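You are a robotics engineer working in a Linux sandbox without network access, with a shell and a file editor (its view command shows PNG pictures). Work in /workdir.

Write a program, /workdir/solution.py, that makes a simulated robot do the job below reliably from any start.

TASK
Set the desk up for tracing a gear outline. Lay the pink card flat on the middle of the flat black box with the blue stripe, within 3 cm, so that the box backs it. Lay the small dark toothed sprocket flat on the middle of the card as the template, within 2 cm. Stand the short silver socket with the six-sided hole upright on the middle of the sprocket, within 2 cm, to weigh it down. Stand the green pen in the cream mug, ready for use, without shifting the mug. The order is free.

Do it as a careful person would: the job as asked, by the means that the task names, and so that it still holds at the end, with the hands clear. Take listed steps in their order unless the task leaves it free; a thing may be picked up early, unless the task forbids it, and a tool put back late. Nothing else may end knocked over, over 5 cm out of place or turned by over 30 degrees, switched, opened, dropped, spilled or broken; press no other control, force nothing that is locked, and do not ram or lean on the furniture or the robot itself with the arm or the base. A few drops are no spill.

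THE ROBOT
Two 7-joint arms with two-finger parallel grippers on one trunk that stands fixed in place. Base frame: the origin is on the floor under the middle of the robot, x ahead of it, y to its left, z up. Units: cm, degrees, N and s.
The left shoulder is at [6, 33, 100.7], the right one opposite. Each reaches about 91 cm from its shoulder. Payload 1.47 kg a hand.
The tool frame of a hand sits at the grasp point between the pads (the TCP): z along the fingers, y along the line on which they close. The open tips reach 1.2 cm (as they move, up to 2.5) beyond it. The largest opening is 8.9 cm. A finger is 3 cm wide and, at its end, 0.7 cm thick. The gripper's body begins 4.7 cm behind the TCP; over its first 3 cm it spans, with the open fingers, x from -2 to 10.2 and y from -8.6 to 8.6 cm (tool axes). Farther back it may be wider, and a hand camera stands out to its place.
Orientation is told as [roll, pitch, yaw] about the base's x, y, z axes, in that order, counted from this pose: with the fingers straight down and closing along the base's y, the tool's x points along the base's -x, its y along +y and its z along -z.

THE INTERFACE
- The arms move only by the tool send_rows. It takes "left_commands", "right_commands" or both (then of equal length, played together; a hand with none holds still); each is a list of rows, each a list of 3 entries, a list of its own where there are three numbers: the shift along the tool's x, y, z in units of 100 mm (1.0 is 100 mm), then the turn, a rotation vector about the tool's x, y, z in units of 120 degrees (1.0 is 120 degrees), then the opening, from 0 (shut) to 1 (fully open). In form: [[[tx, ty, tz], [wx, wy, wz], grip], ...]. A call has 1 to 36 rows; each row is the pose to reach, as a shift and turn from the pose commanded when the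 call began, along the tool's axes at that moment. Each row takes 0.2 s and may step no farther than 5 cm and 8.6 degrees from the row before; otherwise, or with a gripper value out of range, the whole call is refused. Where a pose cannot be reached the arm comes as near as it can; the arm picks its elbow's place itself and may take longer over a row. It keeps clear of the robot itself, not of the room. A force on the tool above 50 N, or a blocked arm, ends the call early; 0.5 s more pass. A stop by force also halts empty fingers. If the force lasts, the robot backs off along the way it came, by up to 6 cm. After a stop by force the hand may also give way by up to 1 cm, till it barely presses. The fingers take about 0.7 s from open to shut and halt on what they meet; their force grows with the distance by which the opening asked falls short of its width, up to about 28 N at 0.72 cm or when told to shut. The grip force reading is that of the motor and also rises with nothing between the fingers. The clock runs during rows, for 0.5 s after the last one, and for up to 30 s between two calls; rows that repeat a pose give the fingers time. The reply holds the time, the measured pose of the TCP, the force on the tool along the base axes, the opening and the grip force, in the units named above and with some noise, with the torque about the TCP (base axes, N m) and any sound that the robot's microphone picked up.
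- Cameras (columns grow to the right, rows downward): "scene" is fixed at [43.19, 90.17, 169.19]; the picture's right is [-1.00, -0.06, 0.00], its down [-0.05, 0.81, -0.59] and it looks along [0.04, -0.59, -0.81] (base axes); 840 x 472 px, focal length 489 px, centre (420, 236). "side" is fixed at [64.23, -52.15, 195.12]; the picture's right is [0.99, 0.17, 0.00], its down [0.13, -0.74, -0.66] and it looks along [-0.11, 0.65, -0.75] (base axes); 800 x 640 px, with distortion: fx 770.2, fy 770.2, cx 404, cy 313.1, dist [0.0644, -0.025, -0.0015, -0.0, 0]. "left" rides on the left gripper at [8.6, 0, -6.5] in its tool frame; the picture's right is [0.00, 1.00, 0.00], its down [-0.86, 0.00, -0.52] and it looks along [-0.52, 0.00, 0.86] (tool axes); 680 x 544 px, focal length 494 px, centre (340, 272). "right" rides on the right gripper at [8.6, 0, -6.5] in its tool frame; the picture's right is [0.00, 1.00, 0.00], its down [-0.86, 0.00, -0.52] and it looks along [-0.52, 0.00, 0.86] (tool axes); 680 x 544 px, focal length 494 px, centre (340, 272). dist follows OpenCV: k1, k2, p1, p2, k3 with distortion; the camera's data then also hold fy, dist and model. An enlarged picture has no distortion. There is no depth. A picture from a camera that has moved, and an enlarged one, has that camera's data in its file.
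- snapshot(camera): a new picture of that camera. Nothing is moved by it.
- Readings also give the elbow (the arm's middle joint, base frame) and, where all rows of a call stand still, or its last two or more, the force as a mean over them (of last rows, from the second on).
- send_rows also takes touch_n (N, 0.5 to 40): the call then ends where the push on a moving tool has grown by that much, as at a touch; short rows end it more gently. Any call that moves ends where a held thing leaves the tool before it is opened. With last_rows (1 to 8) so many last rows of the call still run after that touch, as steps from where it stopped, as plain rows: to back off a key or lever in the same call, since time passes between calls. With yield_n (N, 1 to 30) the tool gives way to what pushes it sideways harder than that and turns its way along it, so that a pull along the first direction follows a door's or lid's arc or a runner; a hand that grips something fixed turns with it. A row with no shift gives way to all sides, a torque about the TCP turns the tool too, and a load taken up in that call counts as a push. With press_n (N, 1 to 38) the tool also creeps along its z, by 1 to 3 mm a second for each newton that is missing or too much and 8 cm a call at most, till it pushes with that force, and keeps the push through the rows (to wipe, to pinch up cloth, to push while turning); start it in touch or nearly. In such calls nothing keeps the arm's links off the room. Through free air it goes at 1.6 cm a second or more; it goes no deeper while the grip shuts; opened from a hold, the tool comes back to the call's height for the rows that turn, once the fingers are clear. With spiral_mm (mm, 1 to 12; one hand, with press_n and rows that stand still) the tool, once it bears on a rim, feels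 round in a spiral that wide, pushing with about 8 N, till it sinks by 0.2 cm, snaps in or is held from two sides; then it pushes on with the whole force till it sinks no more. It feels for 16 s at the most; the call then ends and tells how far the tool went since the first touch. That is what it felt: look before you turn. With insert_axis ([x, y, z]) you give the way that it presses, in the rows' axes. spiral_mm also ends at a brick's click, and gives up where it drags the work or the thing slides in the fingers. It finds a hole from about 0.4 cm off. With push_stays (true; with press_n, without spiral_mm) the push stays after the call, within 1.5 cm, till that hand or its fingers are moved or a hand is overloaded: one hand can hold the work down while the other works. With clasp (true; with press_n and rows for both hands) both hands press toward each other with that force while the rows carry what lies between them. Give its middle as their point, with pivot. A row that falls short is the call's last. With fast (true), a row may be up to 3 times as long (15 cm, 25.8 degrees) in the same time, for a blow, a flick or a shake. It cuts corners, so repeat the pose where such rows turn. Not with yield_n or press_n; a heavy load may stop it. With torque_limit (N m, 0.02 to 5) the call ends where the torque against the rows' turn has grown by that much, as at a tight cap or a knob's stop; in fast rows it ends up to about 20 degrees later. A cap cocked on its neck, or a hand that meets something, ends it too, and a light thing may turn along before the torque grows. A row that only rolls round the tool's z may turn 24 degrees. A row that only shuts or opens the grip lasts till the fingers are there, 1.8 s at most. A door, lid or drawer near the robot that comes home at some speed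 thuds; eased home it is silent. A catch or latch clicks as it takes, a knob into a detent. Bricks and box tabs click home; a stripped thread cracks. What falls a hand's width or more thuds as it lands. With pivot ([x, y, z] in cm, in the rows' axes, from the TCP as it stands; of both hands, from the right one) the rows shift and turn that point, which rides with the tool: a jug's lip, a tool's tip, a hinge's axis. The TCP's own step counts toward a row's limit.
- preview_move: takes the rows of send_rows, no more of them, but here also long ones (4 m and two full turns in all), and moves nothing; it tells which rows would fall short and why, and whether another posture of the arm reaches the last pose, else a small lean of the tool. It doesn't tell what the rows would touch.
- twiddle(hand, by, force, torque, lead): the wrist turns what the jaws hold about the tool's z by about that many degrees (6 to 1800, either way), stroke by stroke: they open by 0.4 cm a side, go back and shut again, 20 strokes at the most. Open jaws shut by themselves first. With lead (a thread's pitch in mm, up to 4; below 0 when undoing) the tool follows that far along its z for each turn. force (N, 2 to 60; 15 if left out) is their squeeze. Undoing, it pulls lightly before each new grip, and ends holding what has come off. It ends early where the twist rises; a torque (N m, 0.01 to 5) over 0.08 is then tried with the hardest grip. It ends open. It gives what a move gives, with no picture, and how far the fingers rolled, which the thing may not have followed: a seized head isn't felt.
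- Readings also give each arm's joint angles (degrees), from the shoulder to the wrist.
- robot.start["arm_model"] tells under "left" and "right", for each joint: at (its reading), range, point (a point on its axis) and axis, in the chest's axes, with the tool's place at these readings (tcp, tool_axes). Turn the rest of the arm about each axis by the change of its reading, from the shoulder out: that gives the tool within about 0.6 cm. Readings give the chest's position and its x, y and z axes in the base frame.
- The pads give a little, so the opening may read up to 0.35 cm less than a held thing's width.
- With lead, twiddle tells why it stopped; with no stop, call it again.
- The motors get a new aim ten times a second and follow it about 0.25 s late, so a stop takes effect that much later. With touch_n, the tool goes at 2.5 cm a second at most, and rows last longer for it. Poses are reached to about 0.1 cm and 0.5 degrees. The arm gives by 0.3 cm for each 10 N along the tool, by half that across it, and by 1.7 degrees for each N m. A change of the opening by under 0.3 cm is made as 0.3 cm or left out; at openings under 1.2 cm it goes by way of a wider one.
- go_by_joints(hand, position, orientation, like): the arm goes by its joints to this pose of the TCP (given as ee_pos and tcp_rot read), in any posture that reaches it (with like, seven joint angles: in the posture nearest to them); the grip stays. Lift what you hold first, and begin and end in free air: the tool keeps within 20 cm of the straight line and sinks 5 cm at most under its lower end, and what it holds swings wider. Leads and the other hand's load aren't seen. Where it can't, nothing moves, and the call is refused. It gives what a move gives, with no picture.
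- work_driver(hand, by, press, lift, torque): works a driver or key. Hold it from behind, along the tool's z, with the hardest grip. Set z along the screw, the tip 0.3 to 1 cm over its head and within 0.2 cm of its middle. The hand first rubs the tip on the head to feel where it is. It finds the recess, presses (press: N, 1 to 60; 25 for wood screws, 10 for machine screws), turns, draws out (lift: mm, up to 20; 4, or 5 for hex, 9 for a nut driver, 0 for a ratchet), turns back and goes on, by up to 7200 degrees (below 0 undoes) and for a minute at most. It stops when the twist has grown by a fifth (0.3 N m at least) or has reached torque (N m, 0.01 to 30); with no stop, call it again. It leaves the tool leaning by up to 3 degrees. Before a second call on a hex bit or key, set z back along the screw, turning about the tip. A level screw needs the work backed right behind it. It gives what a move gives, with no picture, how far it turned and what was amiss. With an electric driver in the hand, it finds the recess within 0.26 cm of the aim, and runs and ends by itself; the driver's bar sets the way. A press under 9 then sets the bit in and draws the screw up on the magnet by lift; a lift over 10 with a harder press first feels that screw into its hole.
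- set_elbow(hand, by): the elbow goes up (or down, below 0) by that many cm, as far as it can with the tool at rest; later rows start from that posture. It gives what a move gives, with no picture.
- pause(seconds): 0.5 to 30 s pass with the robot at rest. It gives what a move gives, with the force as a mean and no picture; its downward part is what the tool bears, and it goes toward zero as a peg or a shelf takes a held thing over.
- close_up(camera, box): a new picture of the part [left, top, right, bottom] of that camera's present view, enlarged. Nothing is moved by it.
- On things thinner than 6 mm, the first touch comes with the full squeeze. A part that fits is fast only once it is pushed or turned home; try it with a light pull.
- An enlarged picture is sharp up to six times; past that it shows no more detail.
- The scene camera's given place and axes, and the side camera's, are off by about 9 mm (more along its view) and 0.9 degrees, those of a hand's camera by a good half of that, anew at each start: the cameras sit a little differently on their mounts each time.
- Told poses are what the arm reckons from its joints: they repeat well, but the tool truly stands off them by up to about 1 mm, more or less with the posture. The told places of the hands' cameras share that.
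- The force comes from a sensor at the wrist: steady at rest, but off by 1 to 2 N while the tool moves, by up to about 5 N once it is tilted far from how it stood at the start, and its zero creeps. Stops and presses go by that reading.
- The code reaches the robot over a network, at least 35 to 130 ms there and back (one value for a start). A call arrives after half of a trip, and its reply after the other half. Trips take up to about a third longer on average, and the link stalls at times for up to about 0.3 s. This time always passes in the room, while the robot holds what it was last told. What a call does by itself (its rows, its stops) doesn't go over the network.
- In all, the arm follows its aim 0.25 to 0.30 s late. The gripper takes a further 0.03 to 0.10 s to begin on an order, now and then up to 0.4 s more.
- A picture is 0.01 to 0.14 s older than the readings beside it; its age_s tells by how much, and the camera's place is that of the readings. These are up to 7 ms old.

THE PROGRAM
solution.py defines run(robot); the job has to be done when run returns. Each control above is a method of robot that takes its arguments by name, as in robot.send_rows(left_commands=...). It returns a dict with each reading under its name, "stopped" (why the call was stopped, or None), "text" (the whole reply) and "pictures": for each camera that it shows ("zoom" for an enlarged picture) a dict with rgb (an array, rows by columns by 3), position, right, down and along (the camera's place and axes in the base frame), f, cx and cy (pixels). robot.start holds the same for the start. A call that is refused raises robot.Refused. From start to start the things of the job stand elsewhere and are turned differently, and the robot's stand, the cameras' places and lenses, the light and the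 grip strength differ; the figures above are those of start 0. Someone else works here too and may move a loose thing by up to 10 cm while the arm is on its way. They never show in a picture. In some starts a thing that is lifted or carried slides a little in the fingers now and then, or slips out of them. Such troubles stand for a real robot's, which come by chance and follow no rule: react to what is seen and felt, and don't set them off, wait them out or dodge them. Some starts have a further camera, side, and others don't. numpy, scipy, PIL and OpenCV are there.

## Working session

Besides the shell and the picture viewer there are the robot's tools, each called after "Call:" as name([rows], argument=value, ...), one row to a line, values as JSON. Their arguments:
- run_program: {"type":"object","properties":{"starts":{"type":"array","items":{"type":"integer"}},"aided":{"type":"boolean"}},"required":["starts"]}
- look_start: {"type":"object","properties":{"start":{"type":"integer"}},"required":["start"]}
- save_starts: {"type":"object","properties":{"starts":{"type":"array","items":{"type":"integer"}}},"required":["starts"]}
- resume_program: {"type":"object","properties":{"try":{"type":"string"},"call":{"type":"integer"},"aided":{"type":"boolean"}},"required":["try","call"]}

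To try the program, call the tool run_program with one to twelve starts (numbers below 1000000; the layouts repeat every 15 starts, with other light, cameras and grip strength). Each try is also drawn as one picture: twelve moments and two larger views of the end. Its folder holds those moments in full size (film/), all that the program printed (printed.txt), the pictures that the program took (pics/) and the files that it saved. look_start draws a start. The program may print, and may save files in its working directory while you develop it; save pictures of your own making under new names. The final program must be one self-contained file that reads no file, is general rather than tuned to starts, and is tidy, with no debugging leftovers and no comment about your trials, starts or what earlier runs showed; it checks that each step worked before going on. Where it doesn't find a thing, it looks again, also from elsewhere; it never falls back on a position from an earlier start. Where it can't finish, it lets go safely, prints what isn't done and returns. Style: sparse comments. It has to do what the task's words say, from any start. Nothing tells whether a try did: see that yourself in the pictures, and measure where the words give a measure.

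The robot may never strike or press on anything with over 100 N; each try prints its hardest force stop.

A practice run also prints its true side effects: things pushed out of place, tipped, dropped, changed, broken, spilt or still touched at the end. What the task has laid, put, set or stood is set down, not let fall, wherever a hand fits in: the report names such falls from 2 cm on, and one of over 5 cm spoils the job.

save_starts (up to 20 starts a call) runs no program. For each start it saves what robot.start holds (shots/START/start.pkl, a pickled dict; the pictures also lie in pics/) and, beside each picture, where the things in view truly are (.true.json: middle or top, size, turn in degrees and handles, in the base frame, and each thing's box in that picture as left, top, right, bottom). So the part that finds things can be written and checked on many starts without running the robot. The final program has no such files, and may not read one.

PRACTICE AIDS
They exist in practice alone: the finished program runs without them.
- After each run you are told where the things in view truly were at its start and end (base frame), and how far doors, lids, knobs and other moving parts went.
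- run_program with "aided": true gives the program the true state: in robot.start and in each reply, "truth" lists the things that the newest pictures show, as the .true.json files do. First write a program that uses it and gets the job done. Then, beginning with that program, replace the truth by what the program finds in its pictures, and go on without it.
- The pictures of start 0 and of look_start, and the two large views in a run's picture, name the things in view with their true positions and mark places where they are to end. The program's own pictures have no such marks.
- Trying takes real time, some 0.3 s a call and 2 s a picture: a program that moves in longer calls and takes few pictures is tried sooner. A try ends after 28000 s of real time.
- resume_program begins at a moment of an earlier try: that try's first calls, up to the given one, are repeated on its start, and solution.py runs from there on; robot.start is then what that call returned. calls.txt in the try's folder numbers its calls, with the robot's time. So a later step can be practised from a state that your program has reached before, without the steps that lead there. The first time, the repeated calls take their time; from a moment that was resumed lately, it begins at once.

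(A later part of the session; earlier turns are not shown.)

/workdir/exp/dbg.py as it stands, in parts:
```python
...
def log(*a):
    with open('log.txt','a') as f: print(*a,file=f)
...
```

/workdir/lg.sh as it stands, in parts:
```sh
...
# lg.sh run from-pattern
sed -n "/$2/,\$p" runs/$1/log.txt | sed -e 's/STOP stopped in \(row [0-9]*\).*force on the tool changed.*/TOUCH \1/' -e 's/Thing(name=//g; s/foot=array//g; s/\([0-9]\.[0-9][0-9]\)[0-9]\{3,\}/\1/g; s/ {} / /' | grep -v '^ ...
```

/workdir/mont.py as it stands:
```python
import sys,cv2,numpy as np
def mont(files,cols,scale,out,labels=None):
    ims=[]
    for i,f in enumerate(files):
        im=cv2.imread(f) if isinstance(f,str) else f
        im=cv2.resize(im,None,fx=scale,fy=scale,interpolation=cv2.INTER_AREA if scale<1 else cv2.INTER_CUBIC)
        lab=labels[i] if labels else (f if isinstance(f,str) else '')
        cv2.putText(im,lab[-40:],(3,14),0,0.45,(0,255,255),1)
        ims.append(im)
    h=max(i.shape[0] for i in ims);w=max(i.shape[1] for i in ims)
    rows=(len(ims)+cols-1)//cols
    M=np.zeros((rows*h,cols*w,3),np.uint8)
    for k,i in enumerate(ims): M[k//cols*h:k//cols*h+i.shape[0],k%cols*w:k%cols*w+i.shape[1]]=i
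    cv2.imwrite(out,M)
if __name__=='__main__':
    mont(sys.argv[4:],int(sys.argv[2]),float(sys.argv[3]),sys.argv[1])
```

```bash
cd /workdir && cat > pc.py <<'E'
"""pc.py run n1 n2 ... : picture files for the logged call numbers"""
import sys,glob,re
def files(run):
    d='/workdir/runs/'+run
    snaps=[int(l.split()[0]) for l in open(d+'/log.txt') if re.match(r'\d+ snapshot',l)]
    fs=[f for f in sorted(glob.glob(d+'/pics/*.png')) if '/000_' not in f]
    return dict(zip(snaps,fs))
if __name__=='__main__':
    F=files(sys.argv[1]); print(' '.join(F[int(n)] for n in sys.argv[2:]))
E
for r in 013_start0 013_start4 013_start13; do echo == $r; grep -A2 snapshot runs/$r/log.txt | grep -v "^--\|>> \|go_by\|send_\|pause" | sed 's/ \(card\|box\|pen\|sprocket\|socket\|mug\|torch\|radio\) \[.*//; s/Thing(name=//; s/foot=array//; s/\([0-9]\.[0-9][0-9]\)[0-9]\{3,\}/\1/g' | tr '\n' ' ' | sed 's/\([0-9]* snapshot\)/\n\1/g' | grep sight | cut -c1-130; echo; done
```

```text
== 013_start0
25 snapshot left << sight 0.1s 'pen', ([39.08, -1.07, 81.91]), yaw=54.5, score=0.99) 
27 snapshot left << sight 0.1s 'pen', ([39.02, -1.  , 81.91]), yaw=55.5, score=0.99) 
37 snapshot left << sight 0.1s 'mug', ([40.81, 64.74, 81.91]), yaw=275.0, score=0.77) 
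44 snapshot left << sight 0.1s 'mug', ([40.77, 64.78, 81.91]), yaw=275.0, score=0.70) 
47 snapshot left << sight 0.1s 'card', ([44.79, 35.18, 81.91]), yaw=94.0, score=0.91) 
53 snapshot left << sight 0.1s None 
55 snapshot left << sight 0.1s None 
58 snapshot left << sight 0.1s 'card', ([43.3 , 25.71, 81.91]), yaw=94.5, score=0.99) 
61 snapshot left << sight 0.1s 'card', ([43.23, 25.67, 81.91]), yaw=94.5, score=0.95) 
67 snapshot left << sight 0.1s 'card', ([36.72, 25.67, 81.91]), yaw=94.5, score=0.98) 
69 snapshot left << sight 0.1s 'card', ([36.72, 25.67, 81.91]), yaw=94.5, score=0.98) 
71 snapshot left << sight 0.1s 'card', ([36.67, 25.67, 81.91]), yaw=94.5, score=0.94) 
77 snapshot left << sight 0.1s 'card', ([36.23, 25.59, 81.91]), yaw=94.5, score=0.97) 
87 snapshot left << sight 0.3s 'box', ([67.94, 34.28, 81.91]), yaw=271.66, score=0.59) 
89 snapshot left << sight 0.3s 'box', ([67.94, 34.28, 81.91]), yaw=271.66, score=0.59) 
91 snapshot left << sight 0.3s 'box', ([67.84, 38.46, 81.91]), yaw=91.45, score=0.60) 
93 snapshot left << sight 0.3s 'box', ([67.84, 38.47, 81.91]), yaw=91.875, score=0.60) 
95 snapshot left << sight 0.3s 'box', ([67.97, 34.3 , 81.91]), yaw=271.66, score=0.57) 
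97 snapshot left << sight 0.3s 'box', ([67.95, 34.3 , 81.91]), yaw=271.45, score=0.59) 
99 snapshot left << sight 0.3s 'box', ([67.82, 38.43, 81.91]), yaw=91.87, score=0.60) 
101 snapshot left << sight 0.3s 'box', ([67.82, 38.47, 81.91]), yaw=91.66, score=0.61) 

== 013_start4
26 snapshot left << sight 0.1s 'pen', ([43.16, 10.04, 81.96]), yaw=51.5, score=0.99) 
28 snapshot left << sight 0.1s 'pen', ([43.16, 10.05, 81.96]), yaw=51.0, score=0.99) 
39 snapshot left << sight 0.1s 'pen', ([42.74, 10.01, 81.96]), yaw=49.0, score=0.99) 
43 snapshot left << sight 0.1s 'pen', ([42.77, 10.07, 81.96]), yaw=50.0, score=0.98) 
45 snapshot left << sight 0.1s 'pen', ([42.89, 10.23, 81.96]), yaw=50.0, score=0.99) 
55 snapshot left << sight 0.1s 'mug', ([37.85, 43.65, 81.96]), yaw=220.0, score=0.93) 
62 snapshot left << sight 0.1s 'mug', ([37.76, 43.65, 81.96]), yaw=220.0, score=0.93) 
66 snapshot left << sight 0.1s 'card', ([66.51, 37.43, 81.96]), yaw=94.5, score=0.97) 
73 snapshot left << sight 0.1s 'card', ([35.75, 27.81, 81.96]), yaw=90.5, score=1.0) 
75 snapshot left << sight 0.1s 'card', ([35.75, 27.81, 81.96]), yaw=90.5, score=1.0) 
77 snapshot left << sight 0.1s 'card', ([35.75, 28.05, 81.96]), yaw=90.5, score=0.95) 
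83 snapshot left << sight 0.1s 'card', ([31.81, 27.43, 81.96]), yaw=90.5, score=0.98) 
85 snapshot left << sight 0.1s 'card', ([31.86, 27.44, 81.96]), yaw=90.5, score=0.98) 
87 snapshot left << sight 0.1s 'card', ([31.91, 27.47, 81.96]), yaw=91.0, score=1.0) 
93 snapshot left << sight 0.1s 'card', ([31.28, 27.43, 81.96]), yaw=90.5, score=1.0) 
112 snapshot right << sight 0.3s 'box', ([63.01, -7.99, 81.96]), yaw=291.66, score=0.66) 
118 snapshot right << sight 0.1s 'card', ([62.81, -8.29, 85.96]), yaw=109.5, score=0.99) 
120 snapshot right << sight 0.1s 'card', ([62.81, -8.34, 85.96]), yaw=109.5, score=0.99) 
123 snapshot right << sight 0.0s 'sprocket', ([ 41.83, -15.95,  81.96]), yaw=-18.46, score=0.68) 
125 snapshot right << sight 0.1s None 
127 snapshot right << sight 0.1s None 
129 snapshot right << sight 0.1s 'sprocket', ([ 42.08, -15.92,  81.96]), yaw=-1.15, score=0.99) 
132 snapshot right << sight 0.0s 'sprocket', ([ 42.17, -16.04,  81.96]), yaw=2.30, score=0.83) 
134 snapshot right << sight 0.0s 'sprocket', ([ 42.32, -16.26,  81.96]), yaw=-0.57, score=0.70) 
143 snapshot right << sight 0.1s 'card', ([62.81, -8.53, 85.96]), yaw=109.5, score=0.81) 

== 013_start13
25 snapshot left << sight 0.1s 'pen', ([40.4 ,  2.48, 81.95]), yaw=173.0, score=0.92) 
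27 snapshot left << sight 0.1s 'pen', ([40.4 ,  2.39, 81.95]), yaw=175.0, score=0.98) 
36 snapshot left << sight 0.1s 'mug', ([44.6 , 47.24, 81.95]), yaw=95.0, score=0.89) 
43 snapshot left << sight 0.2s 'mug', ([44.52, 47.19, 81.95]), yaw=85.0, score=0.83) 
46 snapshot left << sight 0.1s 'card', ([61.15, 23.28, 81.95]), yaw=93.5, score=0.96) 
53 snapshot left << sight 0.1s 'card', ([35.53, 23.  , 81.95]), yaw=94.5, score=1.0) 
55 snapshot left << sight 0.1s 'card', ([35.53, 23.  , 81.95]), yaw=94.5, score=1.0) 
57 snapshot left << sight 0.1s 'card', ([35.57, 23.05, 81.95]), yaw=94.0, score=0.93) 
63 snapshot left << sight 0.1s 'card', ([31.63, 22.99, 81.95]), yaw=94.0, score=0.96) 
79 snapshot right << sight 0.2s 'box', ([77.68,  8.24, 81.95]), yaw=283.75, score=0.65) 
85 snapshot right << sight 0.1s 'card', ([77.23,  8.05, 85.95]), yaw=104.5, score=0.98) 
87 snapshot right << sight 0.1s 'card', ([77.23,  8.  , 85.95]), yaw=104.0, score=0.97) 
91 snapshot right << sight 0.0s 'sprocket', ([ 79.97, -14.57,  81.95]), yaw=10.38, score=0.88) 
93 snapshot right << sight 0.0s 'sprocket', ([ 80.06, -14.6 ,  81.95]), yaw=-18.46, score=0.67) 
107 snapshot right << sight 0.0s 'sprocket', ([50.53, -1.2 , 81.95]), yaw=-3.46, score=1.0) 
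114 snapshot left << sight 0.0s 'sprocket', ([50.74, -1.14, 81.95]), yaw=-3.46, score=1.0) 
116 snapshot left << sight 0.0s 'sprocket', ([50.7 , -1.12, 81.95]), yaw=-3.46, score=1.0) 
125 snapshot left << sight 0.1s 'card', ([77.29,  8.19, 85.95]), yaw=104.5, score=0.83) 
130 snapshot left << sight 0.1s 'sprocket', ([77.63,  8.23, 86.15]), yaw=4.03, score=0.94) 
136 snapshot left << sight 0.0s 'socket', ([63.8 , 45.37, 81.95]), yaw=14.99, score=1.0) 
138 snapshot left << sight 0.0s 'socket', ([63.76, 45.26, 81.95]), yaw=14.99, score=0.98) 
146 snapshot left << sight 0.1s 'sprocket', ([77.6 ,  8.12, 86.15]), yaw=4.61, score=0.94) 
151 snapshot left << sight 0.1s None 
153 snapshot left << sight 0.1s None 
157 snapshot left << sight 0.2s 'box', ([77.91,  8.59, 81.95]), yaw=283.54, score=0.67) 
```

```bash
cd /workdir && python3 mont.py v/a.png 4 0.62 $(python3 pc.py 013_start0 87 91) $(python3 pc.py 013_start4 112 123 125 132 134 143) $(python3 pc.py 013_start13 93 130 146 151 157) $(python3 pc.py 013_start1 112 118) $(python3 pc.py 013_start0 44)
```

```text
(no output)
```

View /workdir/v/a.png

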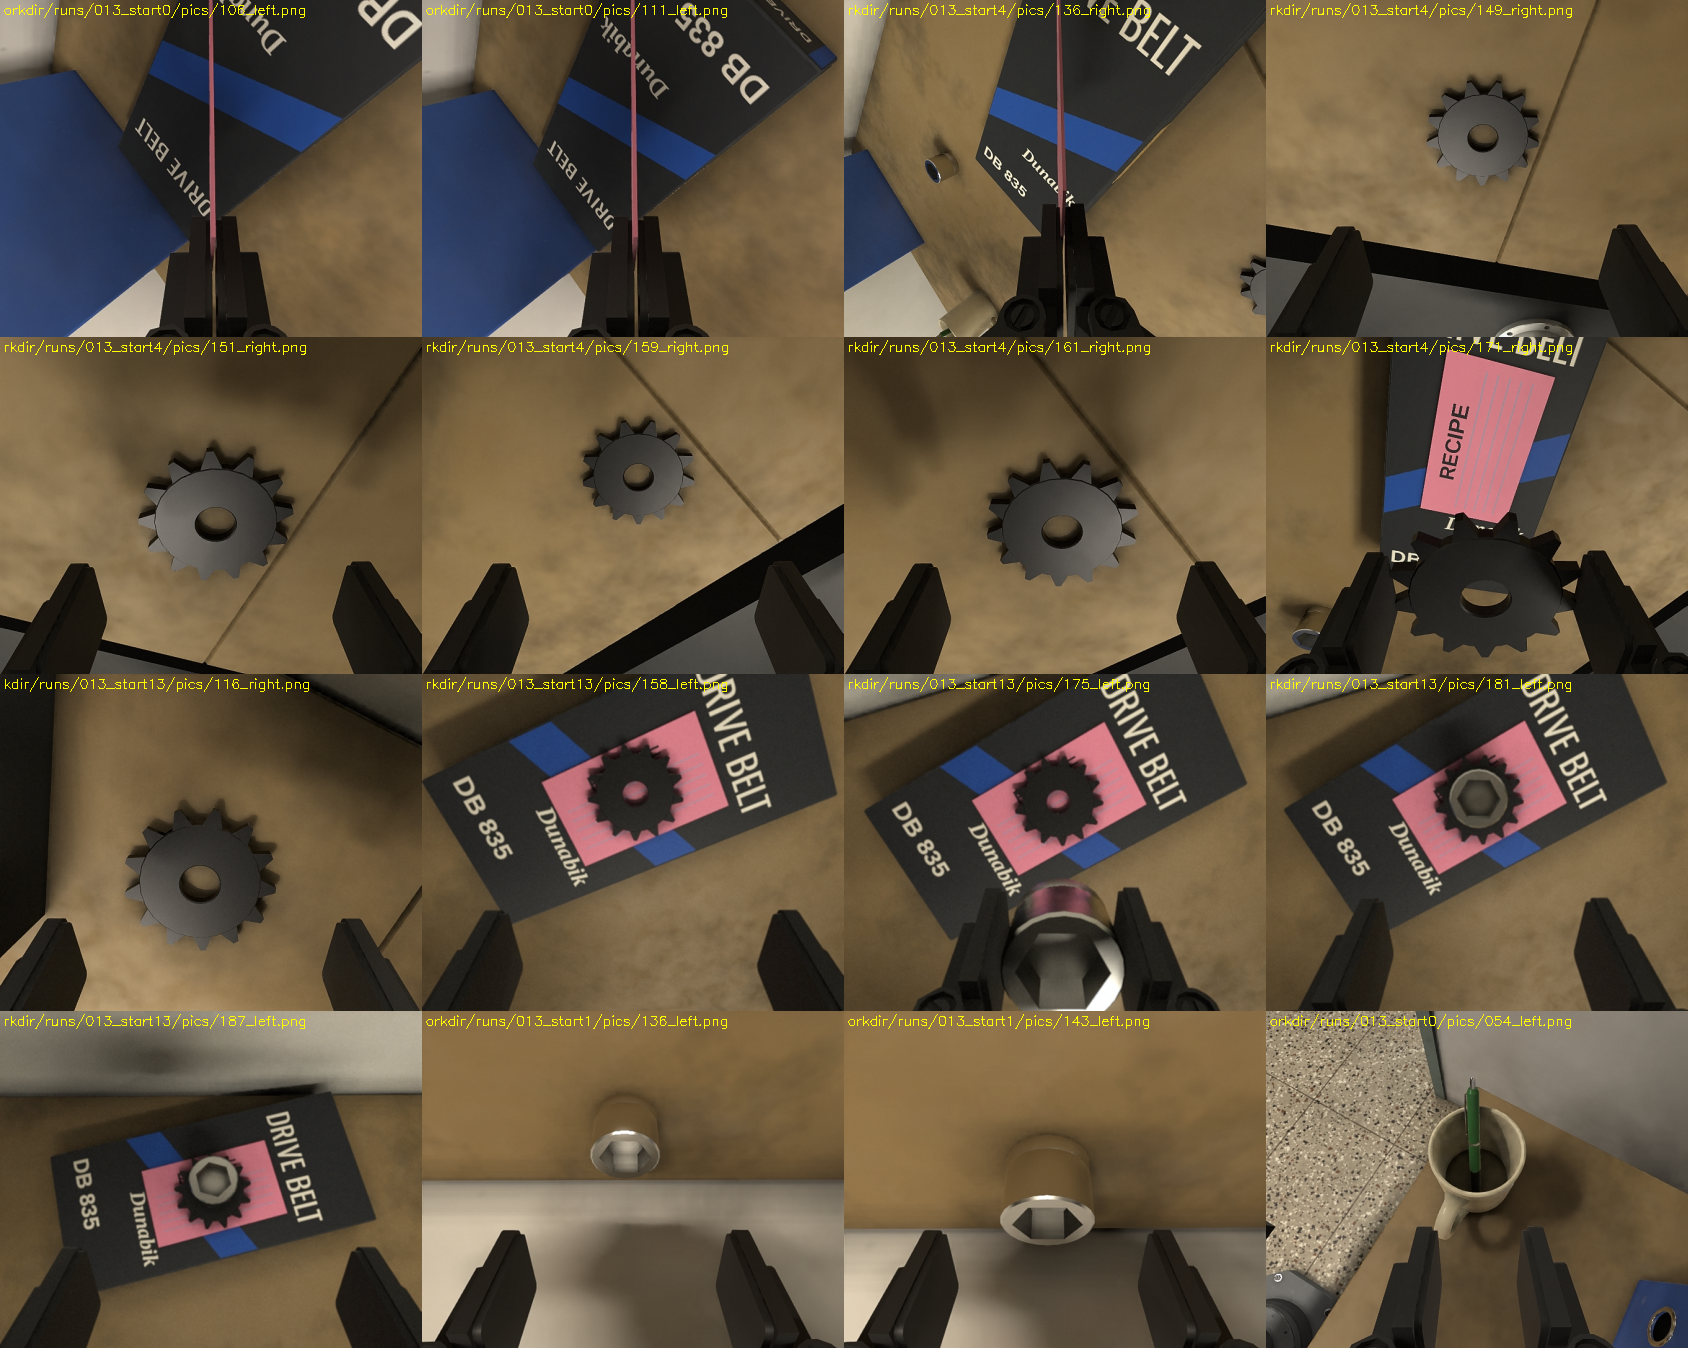

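```bash
cd /workdir && wc -l src/*.py exp/*.py && cat src/00_head.py src/10_model.py
```

```text
  140 src/00_head.py
  160 src/10_model.py
  256 src/20_arm.py
  174 src/30_camera.py
  229 src/40_find.py
  153 src/50_look.py
  189 src/60_work.py
  164 src/70_card.py
   10 src/80_job.py
   53 exp/base.py
   48 exp/dbg.py
   24 exp/e1.py
   21 exp/e2.py
   28 exp/e3.py
   19 exp/e4.py
   19 exp/e5.py
   30 exp/kin.py
   22 exp/r1.py
   20 exp/r2.py
 1759 total
"""Set a desk up for tracing a gear: card on box, sprocket on card, socket on sprocket, pen in mug.

Lengths are in cm and angles in degrees, in the robot's base frame unless said otherwise.
"""
import heapq
import itertools
from dataclasses import dataclass, replace

import cv2
import numpy as np
from scipy import ndimage, optimize
from scipy.spatial import cKDTree
from scipy.spatial.transform import Rotation

X, Y, Z = np.eye(3)
FINGERS_DOWN = np.diag([-1.0, 1.0, -1.0])
FULL_OPENING = 8.87
CAMERA_MOUNT = np.array([8.6, 0.0, -6.5])
CAMERA_SLANT = 31.0

# Length (along the thing's yaw), width and height. The pen's yaw points at its tip.
SIZES = {
    "box": (30.0, 14.0, 4.0),
    "card": (12.7, 7.6, 0.2),
    "sprocket": (7.3, 7.3, 0.6),
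    "socket": (4.2, 4.2, 3.6),
    "pen": (14.2, 1.0, 1.0),
    "mug": (7.8, 7.8, 9.5),
}
ROUND = ("sprocket", "socket", "mug")


class Setback(Exception):
    """A step did not work; it may be tried again."""


# ---------------------------------------------------------------- geometry

def turn(axis, degrees):
    return Rotation.from_rotvec(np.radians(degrees) * np.asarray(axis, float)).as_matrix()


def aim(heading, lean=0.0, roll=0.0):
    """Tool axes: fingers down, leaning towards the heading, the camera on the far side from it."""
    return turn(Z, heading) @ turn(Y, -lean) @ FINGERS_DOWN @ turn(Z, roll)


def along(degrees):
    angle = np.radians(degrees)
    return np.stack([np.cos(angle), np.sin(angle), np.zeros_like(angle)], -1)


def bearing(vector):
    return float(np.degrees(np.arctan2(vector[1], vector[0])))


def wrap(degrees, period=360.0):
    return (degrees + period / 2) % period - period / 2


def norm(vectors):
    return np.linalg.norm(vectors, axis=-1)


def apart(a, b):
    return float(norm(a[:2] - b[:2]))


def angle_between(axes, other):
    return float(np.degrees(Rotation.from_matrix(axes.T @ other).magnitude()))


def between(start, end, stride, swing):
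    """Poses from just after start up to end, at most stride cm and swing degrees apart."""
    (p, axes), (q, end_axes) = start, end
    spin = Rotation.from_matrix(axes.T @ end_axes).as_rotvec(degrees=True)
    count = max(1, int(np.ceil(max(norm(q - p) / stride, norm(spin) / swing))))
    return [(p + (q - p) * t, axes @ turn(spin, t)) for t in np.arange(1, count + 1) / count]


def box_distance(offsets, half):
    beyond = np.abs(offsets) - half
    return norm(np.maximum(beyond, 0)) + np.minimum(beyond.max(-1), 0)


@dataclass
class Thing:
    name: str
    foot: np.ndarray
    yaw: float = 0.0
    score: float = 1.0

    @property
    def size(self):
        return np.array(SIZES[self.name])

    @property
    def top(self):
        return self.foot + Z * self.size[2]

    @property
    def middle(self):
        return self.foot + Z * self.size[2] / 2

    def place(self, local):
        return self.foot + np.asarray(local, float) @ turn(Z, self.yaw).T

    def local(self, points):
        return (points - self.foot) @ turn(Z, self.yaw)

    def outline(self, grow=0.0, count=32):
        half = self.size[:2] / 2 + grow
        ring = along(np.arange(count) * 360.0 / count)
        if self.name not in ROUND:
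            ring /= np.abs(ring).max(1, keepdims=True)
        return self.place(ring * [*half, 0.0])

    def covers(self, points, grow=0.0):
        level = points * [1, 1, 0] + Z * self.middle[2]
        return self.distance(level) <= grow if grow >= 0 else \
            box_distance(self.local(points)[..., :2], self.size[:2] / 2) <= grow

    def distance(self, points):
        offsets, half = self.local(points) - Z * self.size[2] / 2, self.size / 2
        if self.name not in ROUND:
            return box_distance(offsets, half)
        return box_distance(np.stack([norm(offsets[..., :2]), offsets[..., 2]], -1), half[1:])

    def spheres(self):
        """Rows of x, y, z and radius that roughly fill the thing."""
        length, width, height = self.size
        if self.name == "socket":
            return np.array([[*self.middle, 2.3]])
        if self.name == "pen":
            points = self.place(np.outer(np.linspace(-0.47, 0.47, 7), X * length))
        else:
            points = self.outline(-height / 2, 16)
        return np.column_stack([points + Z * height / 2, np.full(len(points), height / 2)])


# ---------------------------------------------------------------- the robot's shape and kinematics

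def tip_reach(opening):
    return float(np.interp(opening, [0, 1.8, 3.6, 5.3, 7.1, 8.9], [2.55, 2.58, 2.5, 2.3, 1.9, 1.27]))


def finger_spheres(opening):
    reach, pad = tip_reach(opening), opening / 2
    return np.array([[x, side * (pad + out), reach - back, radius]
                     for side in (1, -1) for x in (-1.05, 0, 1.05)
                     for out, back, radius in ((0.35, 0.45, 0.45), (0.7, 1.9, 0.65))])


def hand_spheres(opening):
    reach, pad = tip_reach(opening), opening / 2
    elbow_y, elbow_z = (np.interp(opening, [0, 2.7, 8.9], v) for v in ([4.4, 5.5, 7.7], [-4.4, -4.8, -6.8]))
    paired = [[0, pad + 0.9, reach - 3.9, 1.3], [0, (pad + elbow_y) / 2 + 0.4, (reach + elbow_z) / 2 - 2.2, 1.0],
              [0, elbow_y, elbow_z, 1.0], [0, 2.6, -7.0, 3.0], [0, 1.8, -12.0, 3.8]]
    single = [[-4.2, 0, -9.4, 2.0], [-4.2, 0, -11.2, 2.0], [9.5, 0, -8.2, 2.2], [6.0, 0, -11.0, 1.3],
              [0, 0, -17.0, 4.6], [0, 0, -21.5, 4.3], [0, 0, -26.0, 4.3]]
    return np.vstack([paired, np.array(paired) * [1, -1, 1, 1], single])


def carried(spheres, tcp, axes):
    """Spheres given in the tool frame, placed for each of several tool poses."""
    centres = tcp[:, None] + np.einsum("nij,sj->nsi", axes, spheres[:, :3])
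    return np.concatenate([centres, np.broadcast_to(spheres[:, 3:], (*centres.shape[:2], 1))], -1)


def held_spheres(thing, pose):
    spheres = thing.spheres()
    return np.column_stack([(spheres[:, :3] - pose[0]) @ pose[1], spheres[:, 3]])


def sphere_gap(a, b):
    return (norm(a[..., :, None, :3] - b[..., None, :, :3]) - a[..., :, None, 3] - b[..., None, :, 3]).min((-1, -2))


def trunk_distance(points):
    """Distance to the plate that carries the arms and to the mast on it."""
    plate = box_distance(points - [2.0, 0.0, 37.0], np.array([15.5, 47.0, 37.0]))
    return np.minimum(plate, norm(points[..., :2] - [-10.0, 0.0]) - 3.0)


class Chain:
    def __init__(self, start, side):
        model = start["arm_model"][side]
        origin, chest = np.array(start["chest position"]), np.array(start["chest axes"])
        self.zero = np.array(model["at"])
        self.points = origin + np.array(model["point"]) @ chest
        self.axes = np.array(model["axis"]) @ chest
        self.axes /= norm(self.axes)[:, None]
        self.tcp = origin + np.array(model["tcp"]) @ chest
        self.tool = Rotation.from_matrix((np.array(model["tool_axes"]) @ chest).T).as_matrix()
        self.low, self.high = np.array(model["range"]).T + [[4.0], [-4.0]]
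        # Neither stretched straight nor folded on itself.
        self.low[3], self.high[3], self.high[5] = 34.0, 166.0, 150.0
        self.shoulder = self.points[0]
        self.column = np.array([[*self.shoulder - Z * drop, radius]
                                for drop, radius in ((0, 9.5), (8, 7.0), (15, 6.0), (22, 6.5))])

    def forward(self, joints):
        joints = np.atleast_2d(joints)
        spin, shift = np.tile(np.eye(3), (len(joints), 1, 1)), np.zeros((len(joints), 3))
        points, axes = np.empty((2, len(joints), 7, 3))
        for i, angle in enumerate(np.radians(joints - self.zero).T[:, :, None, None]):
            points[:, i], axes[:, i] = spin @ self.points[i] + shift, spin @ self.axes[i]
            cross = np.cross(np.eye(3), self.axes[i])
            spin = spin @ (np.eye(3) + np.sin(angle) * cross + (1 - np.cos(angle)) * (cross @ cross))
            shift = points[:, i] - spin @ self.points[i]
        return spin @ self.tcp + shift, spin @ self.tool, points, axes

    def solve(self, joints, tcp, tool, rounds=8):
        """Least-motion postures near the given ones that reach the poses, and which of them do."""
        joints, miss = np.array(joints, float), np.zeros(len(joints))
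        live = np.arange(len(joints))
        for _ in range(rounds):
            at, facing, points, axes = self.forward(joints[live])
            twist = Rotation.from_matrix(tool[live] @ facing.transpose(0, 2, 1), ).as_rotvec()
            error = np.hstack([tcp[live] - at, 20 * twist])
            miss[live] = norm(error)
            slopes = np.concatenate([np.cross(axes, at[:, None] - points), 20 * axes], -1)
            stiff = slopes.transpose(0, 2, 1) @ slopes + np.eye(6) * (0.5 + miss[live, None, None])
            step = np.degrees(slopes @ np.linalg.solve(stiff, error[..., None]))[..., 0]
            joints[live] += step * np.minimum(1, 25 / (np.abs(step).max(1, keepdims=True) + 1e-9))
            joints[:, 1::2] = np.clip(joints[:, 1::2], self.low[1::2], self.high[1::2])
            live = live[miss[live] > 0.03]
            if not len(live):
                break
        return joints, miss < 0.06

    def seeds(self, tcp, tool):
        """Elbow-up postures from which to search for each pose: (poses, seeds, 7)."""
        wrist = tcp - 24 * tool[:, :, 2] - self.shoulder
        swing = np.degrees(np.arctan2(wrist[:, 1], wrist[:, 0])) * self.axes[0, 2]
        far = norm(wrist[:, :2])
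        seeds = []
        for swivel, roll in itertools.product((-35, 0, 35), (-80, 0, 80)):
            seed = np.zeros((len(tcp), 7))
            seed[:, 0] = swing - swivel * self.axes[0, 2]
            seed[:, 1] = np.interp(far, [15, 70], [-15, 60]) + abs(swivel) / 2
            seed[:, 2:6] = swivel, 0, roll, 70
            seed[:, 3] = np.interp(far, [15, 70], [140, 55])
            facing, axes = self.forward(seed)[1::2]
            twist = Rotation.from_matrix(tool @ facing.transpose(0, 2, 1)).as_quat()
            seed[:, 6] = wrap(2 * np.degrees(np.arctan2((twist[:, :3] * axes[:, 6]).sum(1), twist[:, 3])))
            seeds.append(seed)
        return np.stack(seeds, 1)

    def links(self, points, axes, tcp, tool):
        """Spheres on the upper arm (4), forearm (4) and wrist (4)."""
        shoulder, upper, elbow, wrist = (points[:, i] for i in (0, 2, 3, 4))
        back = axes[:, 4] * np.sign(((elbow - wrist) * axes[:, 4]).sum(1, keepdims=True))
        centres = [shoulder + (upper - shoulder) * t for t in (0.35, 0.65, 0.95)] + [elbow]
        centres += [wrist + back * d for d in (31, 23, 16, 9)]
        centres += [wrist + axes[:, 5] * 4, wrist - axes[:, 5] * 4, wrist, (wrist + tcp - 24.7 * tool[:, :, 2]) / 2]
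        radii = np.array([8.0, 6.5, 6.0, 9.0, 7.0, 5.5, 5.5, 6.5, 4.3, 4.3, 4.5, 4.5])
        centres = np.stack(centres, 1)
        return np.concatenate([centres, np.broadcast_to(radii[:, None], (*centres.shape[:2], 1))], -1)


class Room:
    """What the arms must keep off. Until it is surveyed, all the space over a desk counts as taken."""

    def __init__(self):
        self.level, self.front, self.back, self.ends = 104.0, 22.0, 80.0, (-75.0, 68.0)
        self.heights = self.clutter = None
        self.things = {}
        self.pen_in_mug = False

    def distance(self, points, skip=()):
        x, y, z = np.moveaxis(points, -1, 0)
        gaps = [self.back - x, y - self.ends[0], self.ends[1] - y]
        # Cupboards and shelves hang on the wall above the desk.
        for depth, height in ((13.0, 121.0), (28.0, 147.0)):
            gaps.append(self._corner(self.back - depth - x, height - z))
        if "desk" not in skip:
            gaps.append(self._corner(self.front - x, z - self.level))
        if self.clutter is None:
            gaps.append(self._corner(52.0 - x, z - 116.0))
        else:
            gaps.append(self.clutter.query(points, distance_upper_bound=16.0)[0] - 0.5)
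        for name, thing in self.things.items():
            if name not in skip:
                gaps.append(thing.distance(points))
        if "mug" in self.things and "mug" not in skip:
            mug = self.things["mug"]
            gaps.append(norm(points - mug.place([5.2, 0, 5.5])) - 3.0)
            if self.pen_in_mug:
                gaps.append(norm(points - mug.top) - 7.5)
        return np.min(gaps, 0)

    @staticmethod
    def _corner(a, b):
        return np.hypot(np.maximum(a, 0), np.maximum(b, 0)) + np.minimum(np.maximum(a, b), 0)

    def gap(self, spheres, skip=()):
        return (self.distance(spheres[..., :3], skip) - spheres[..., 3]).min(-1)
```

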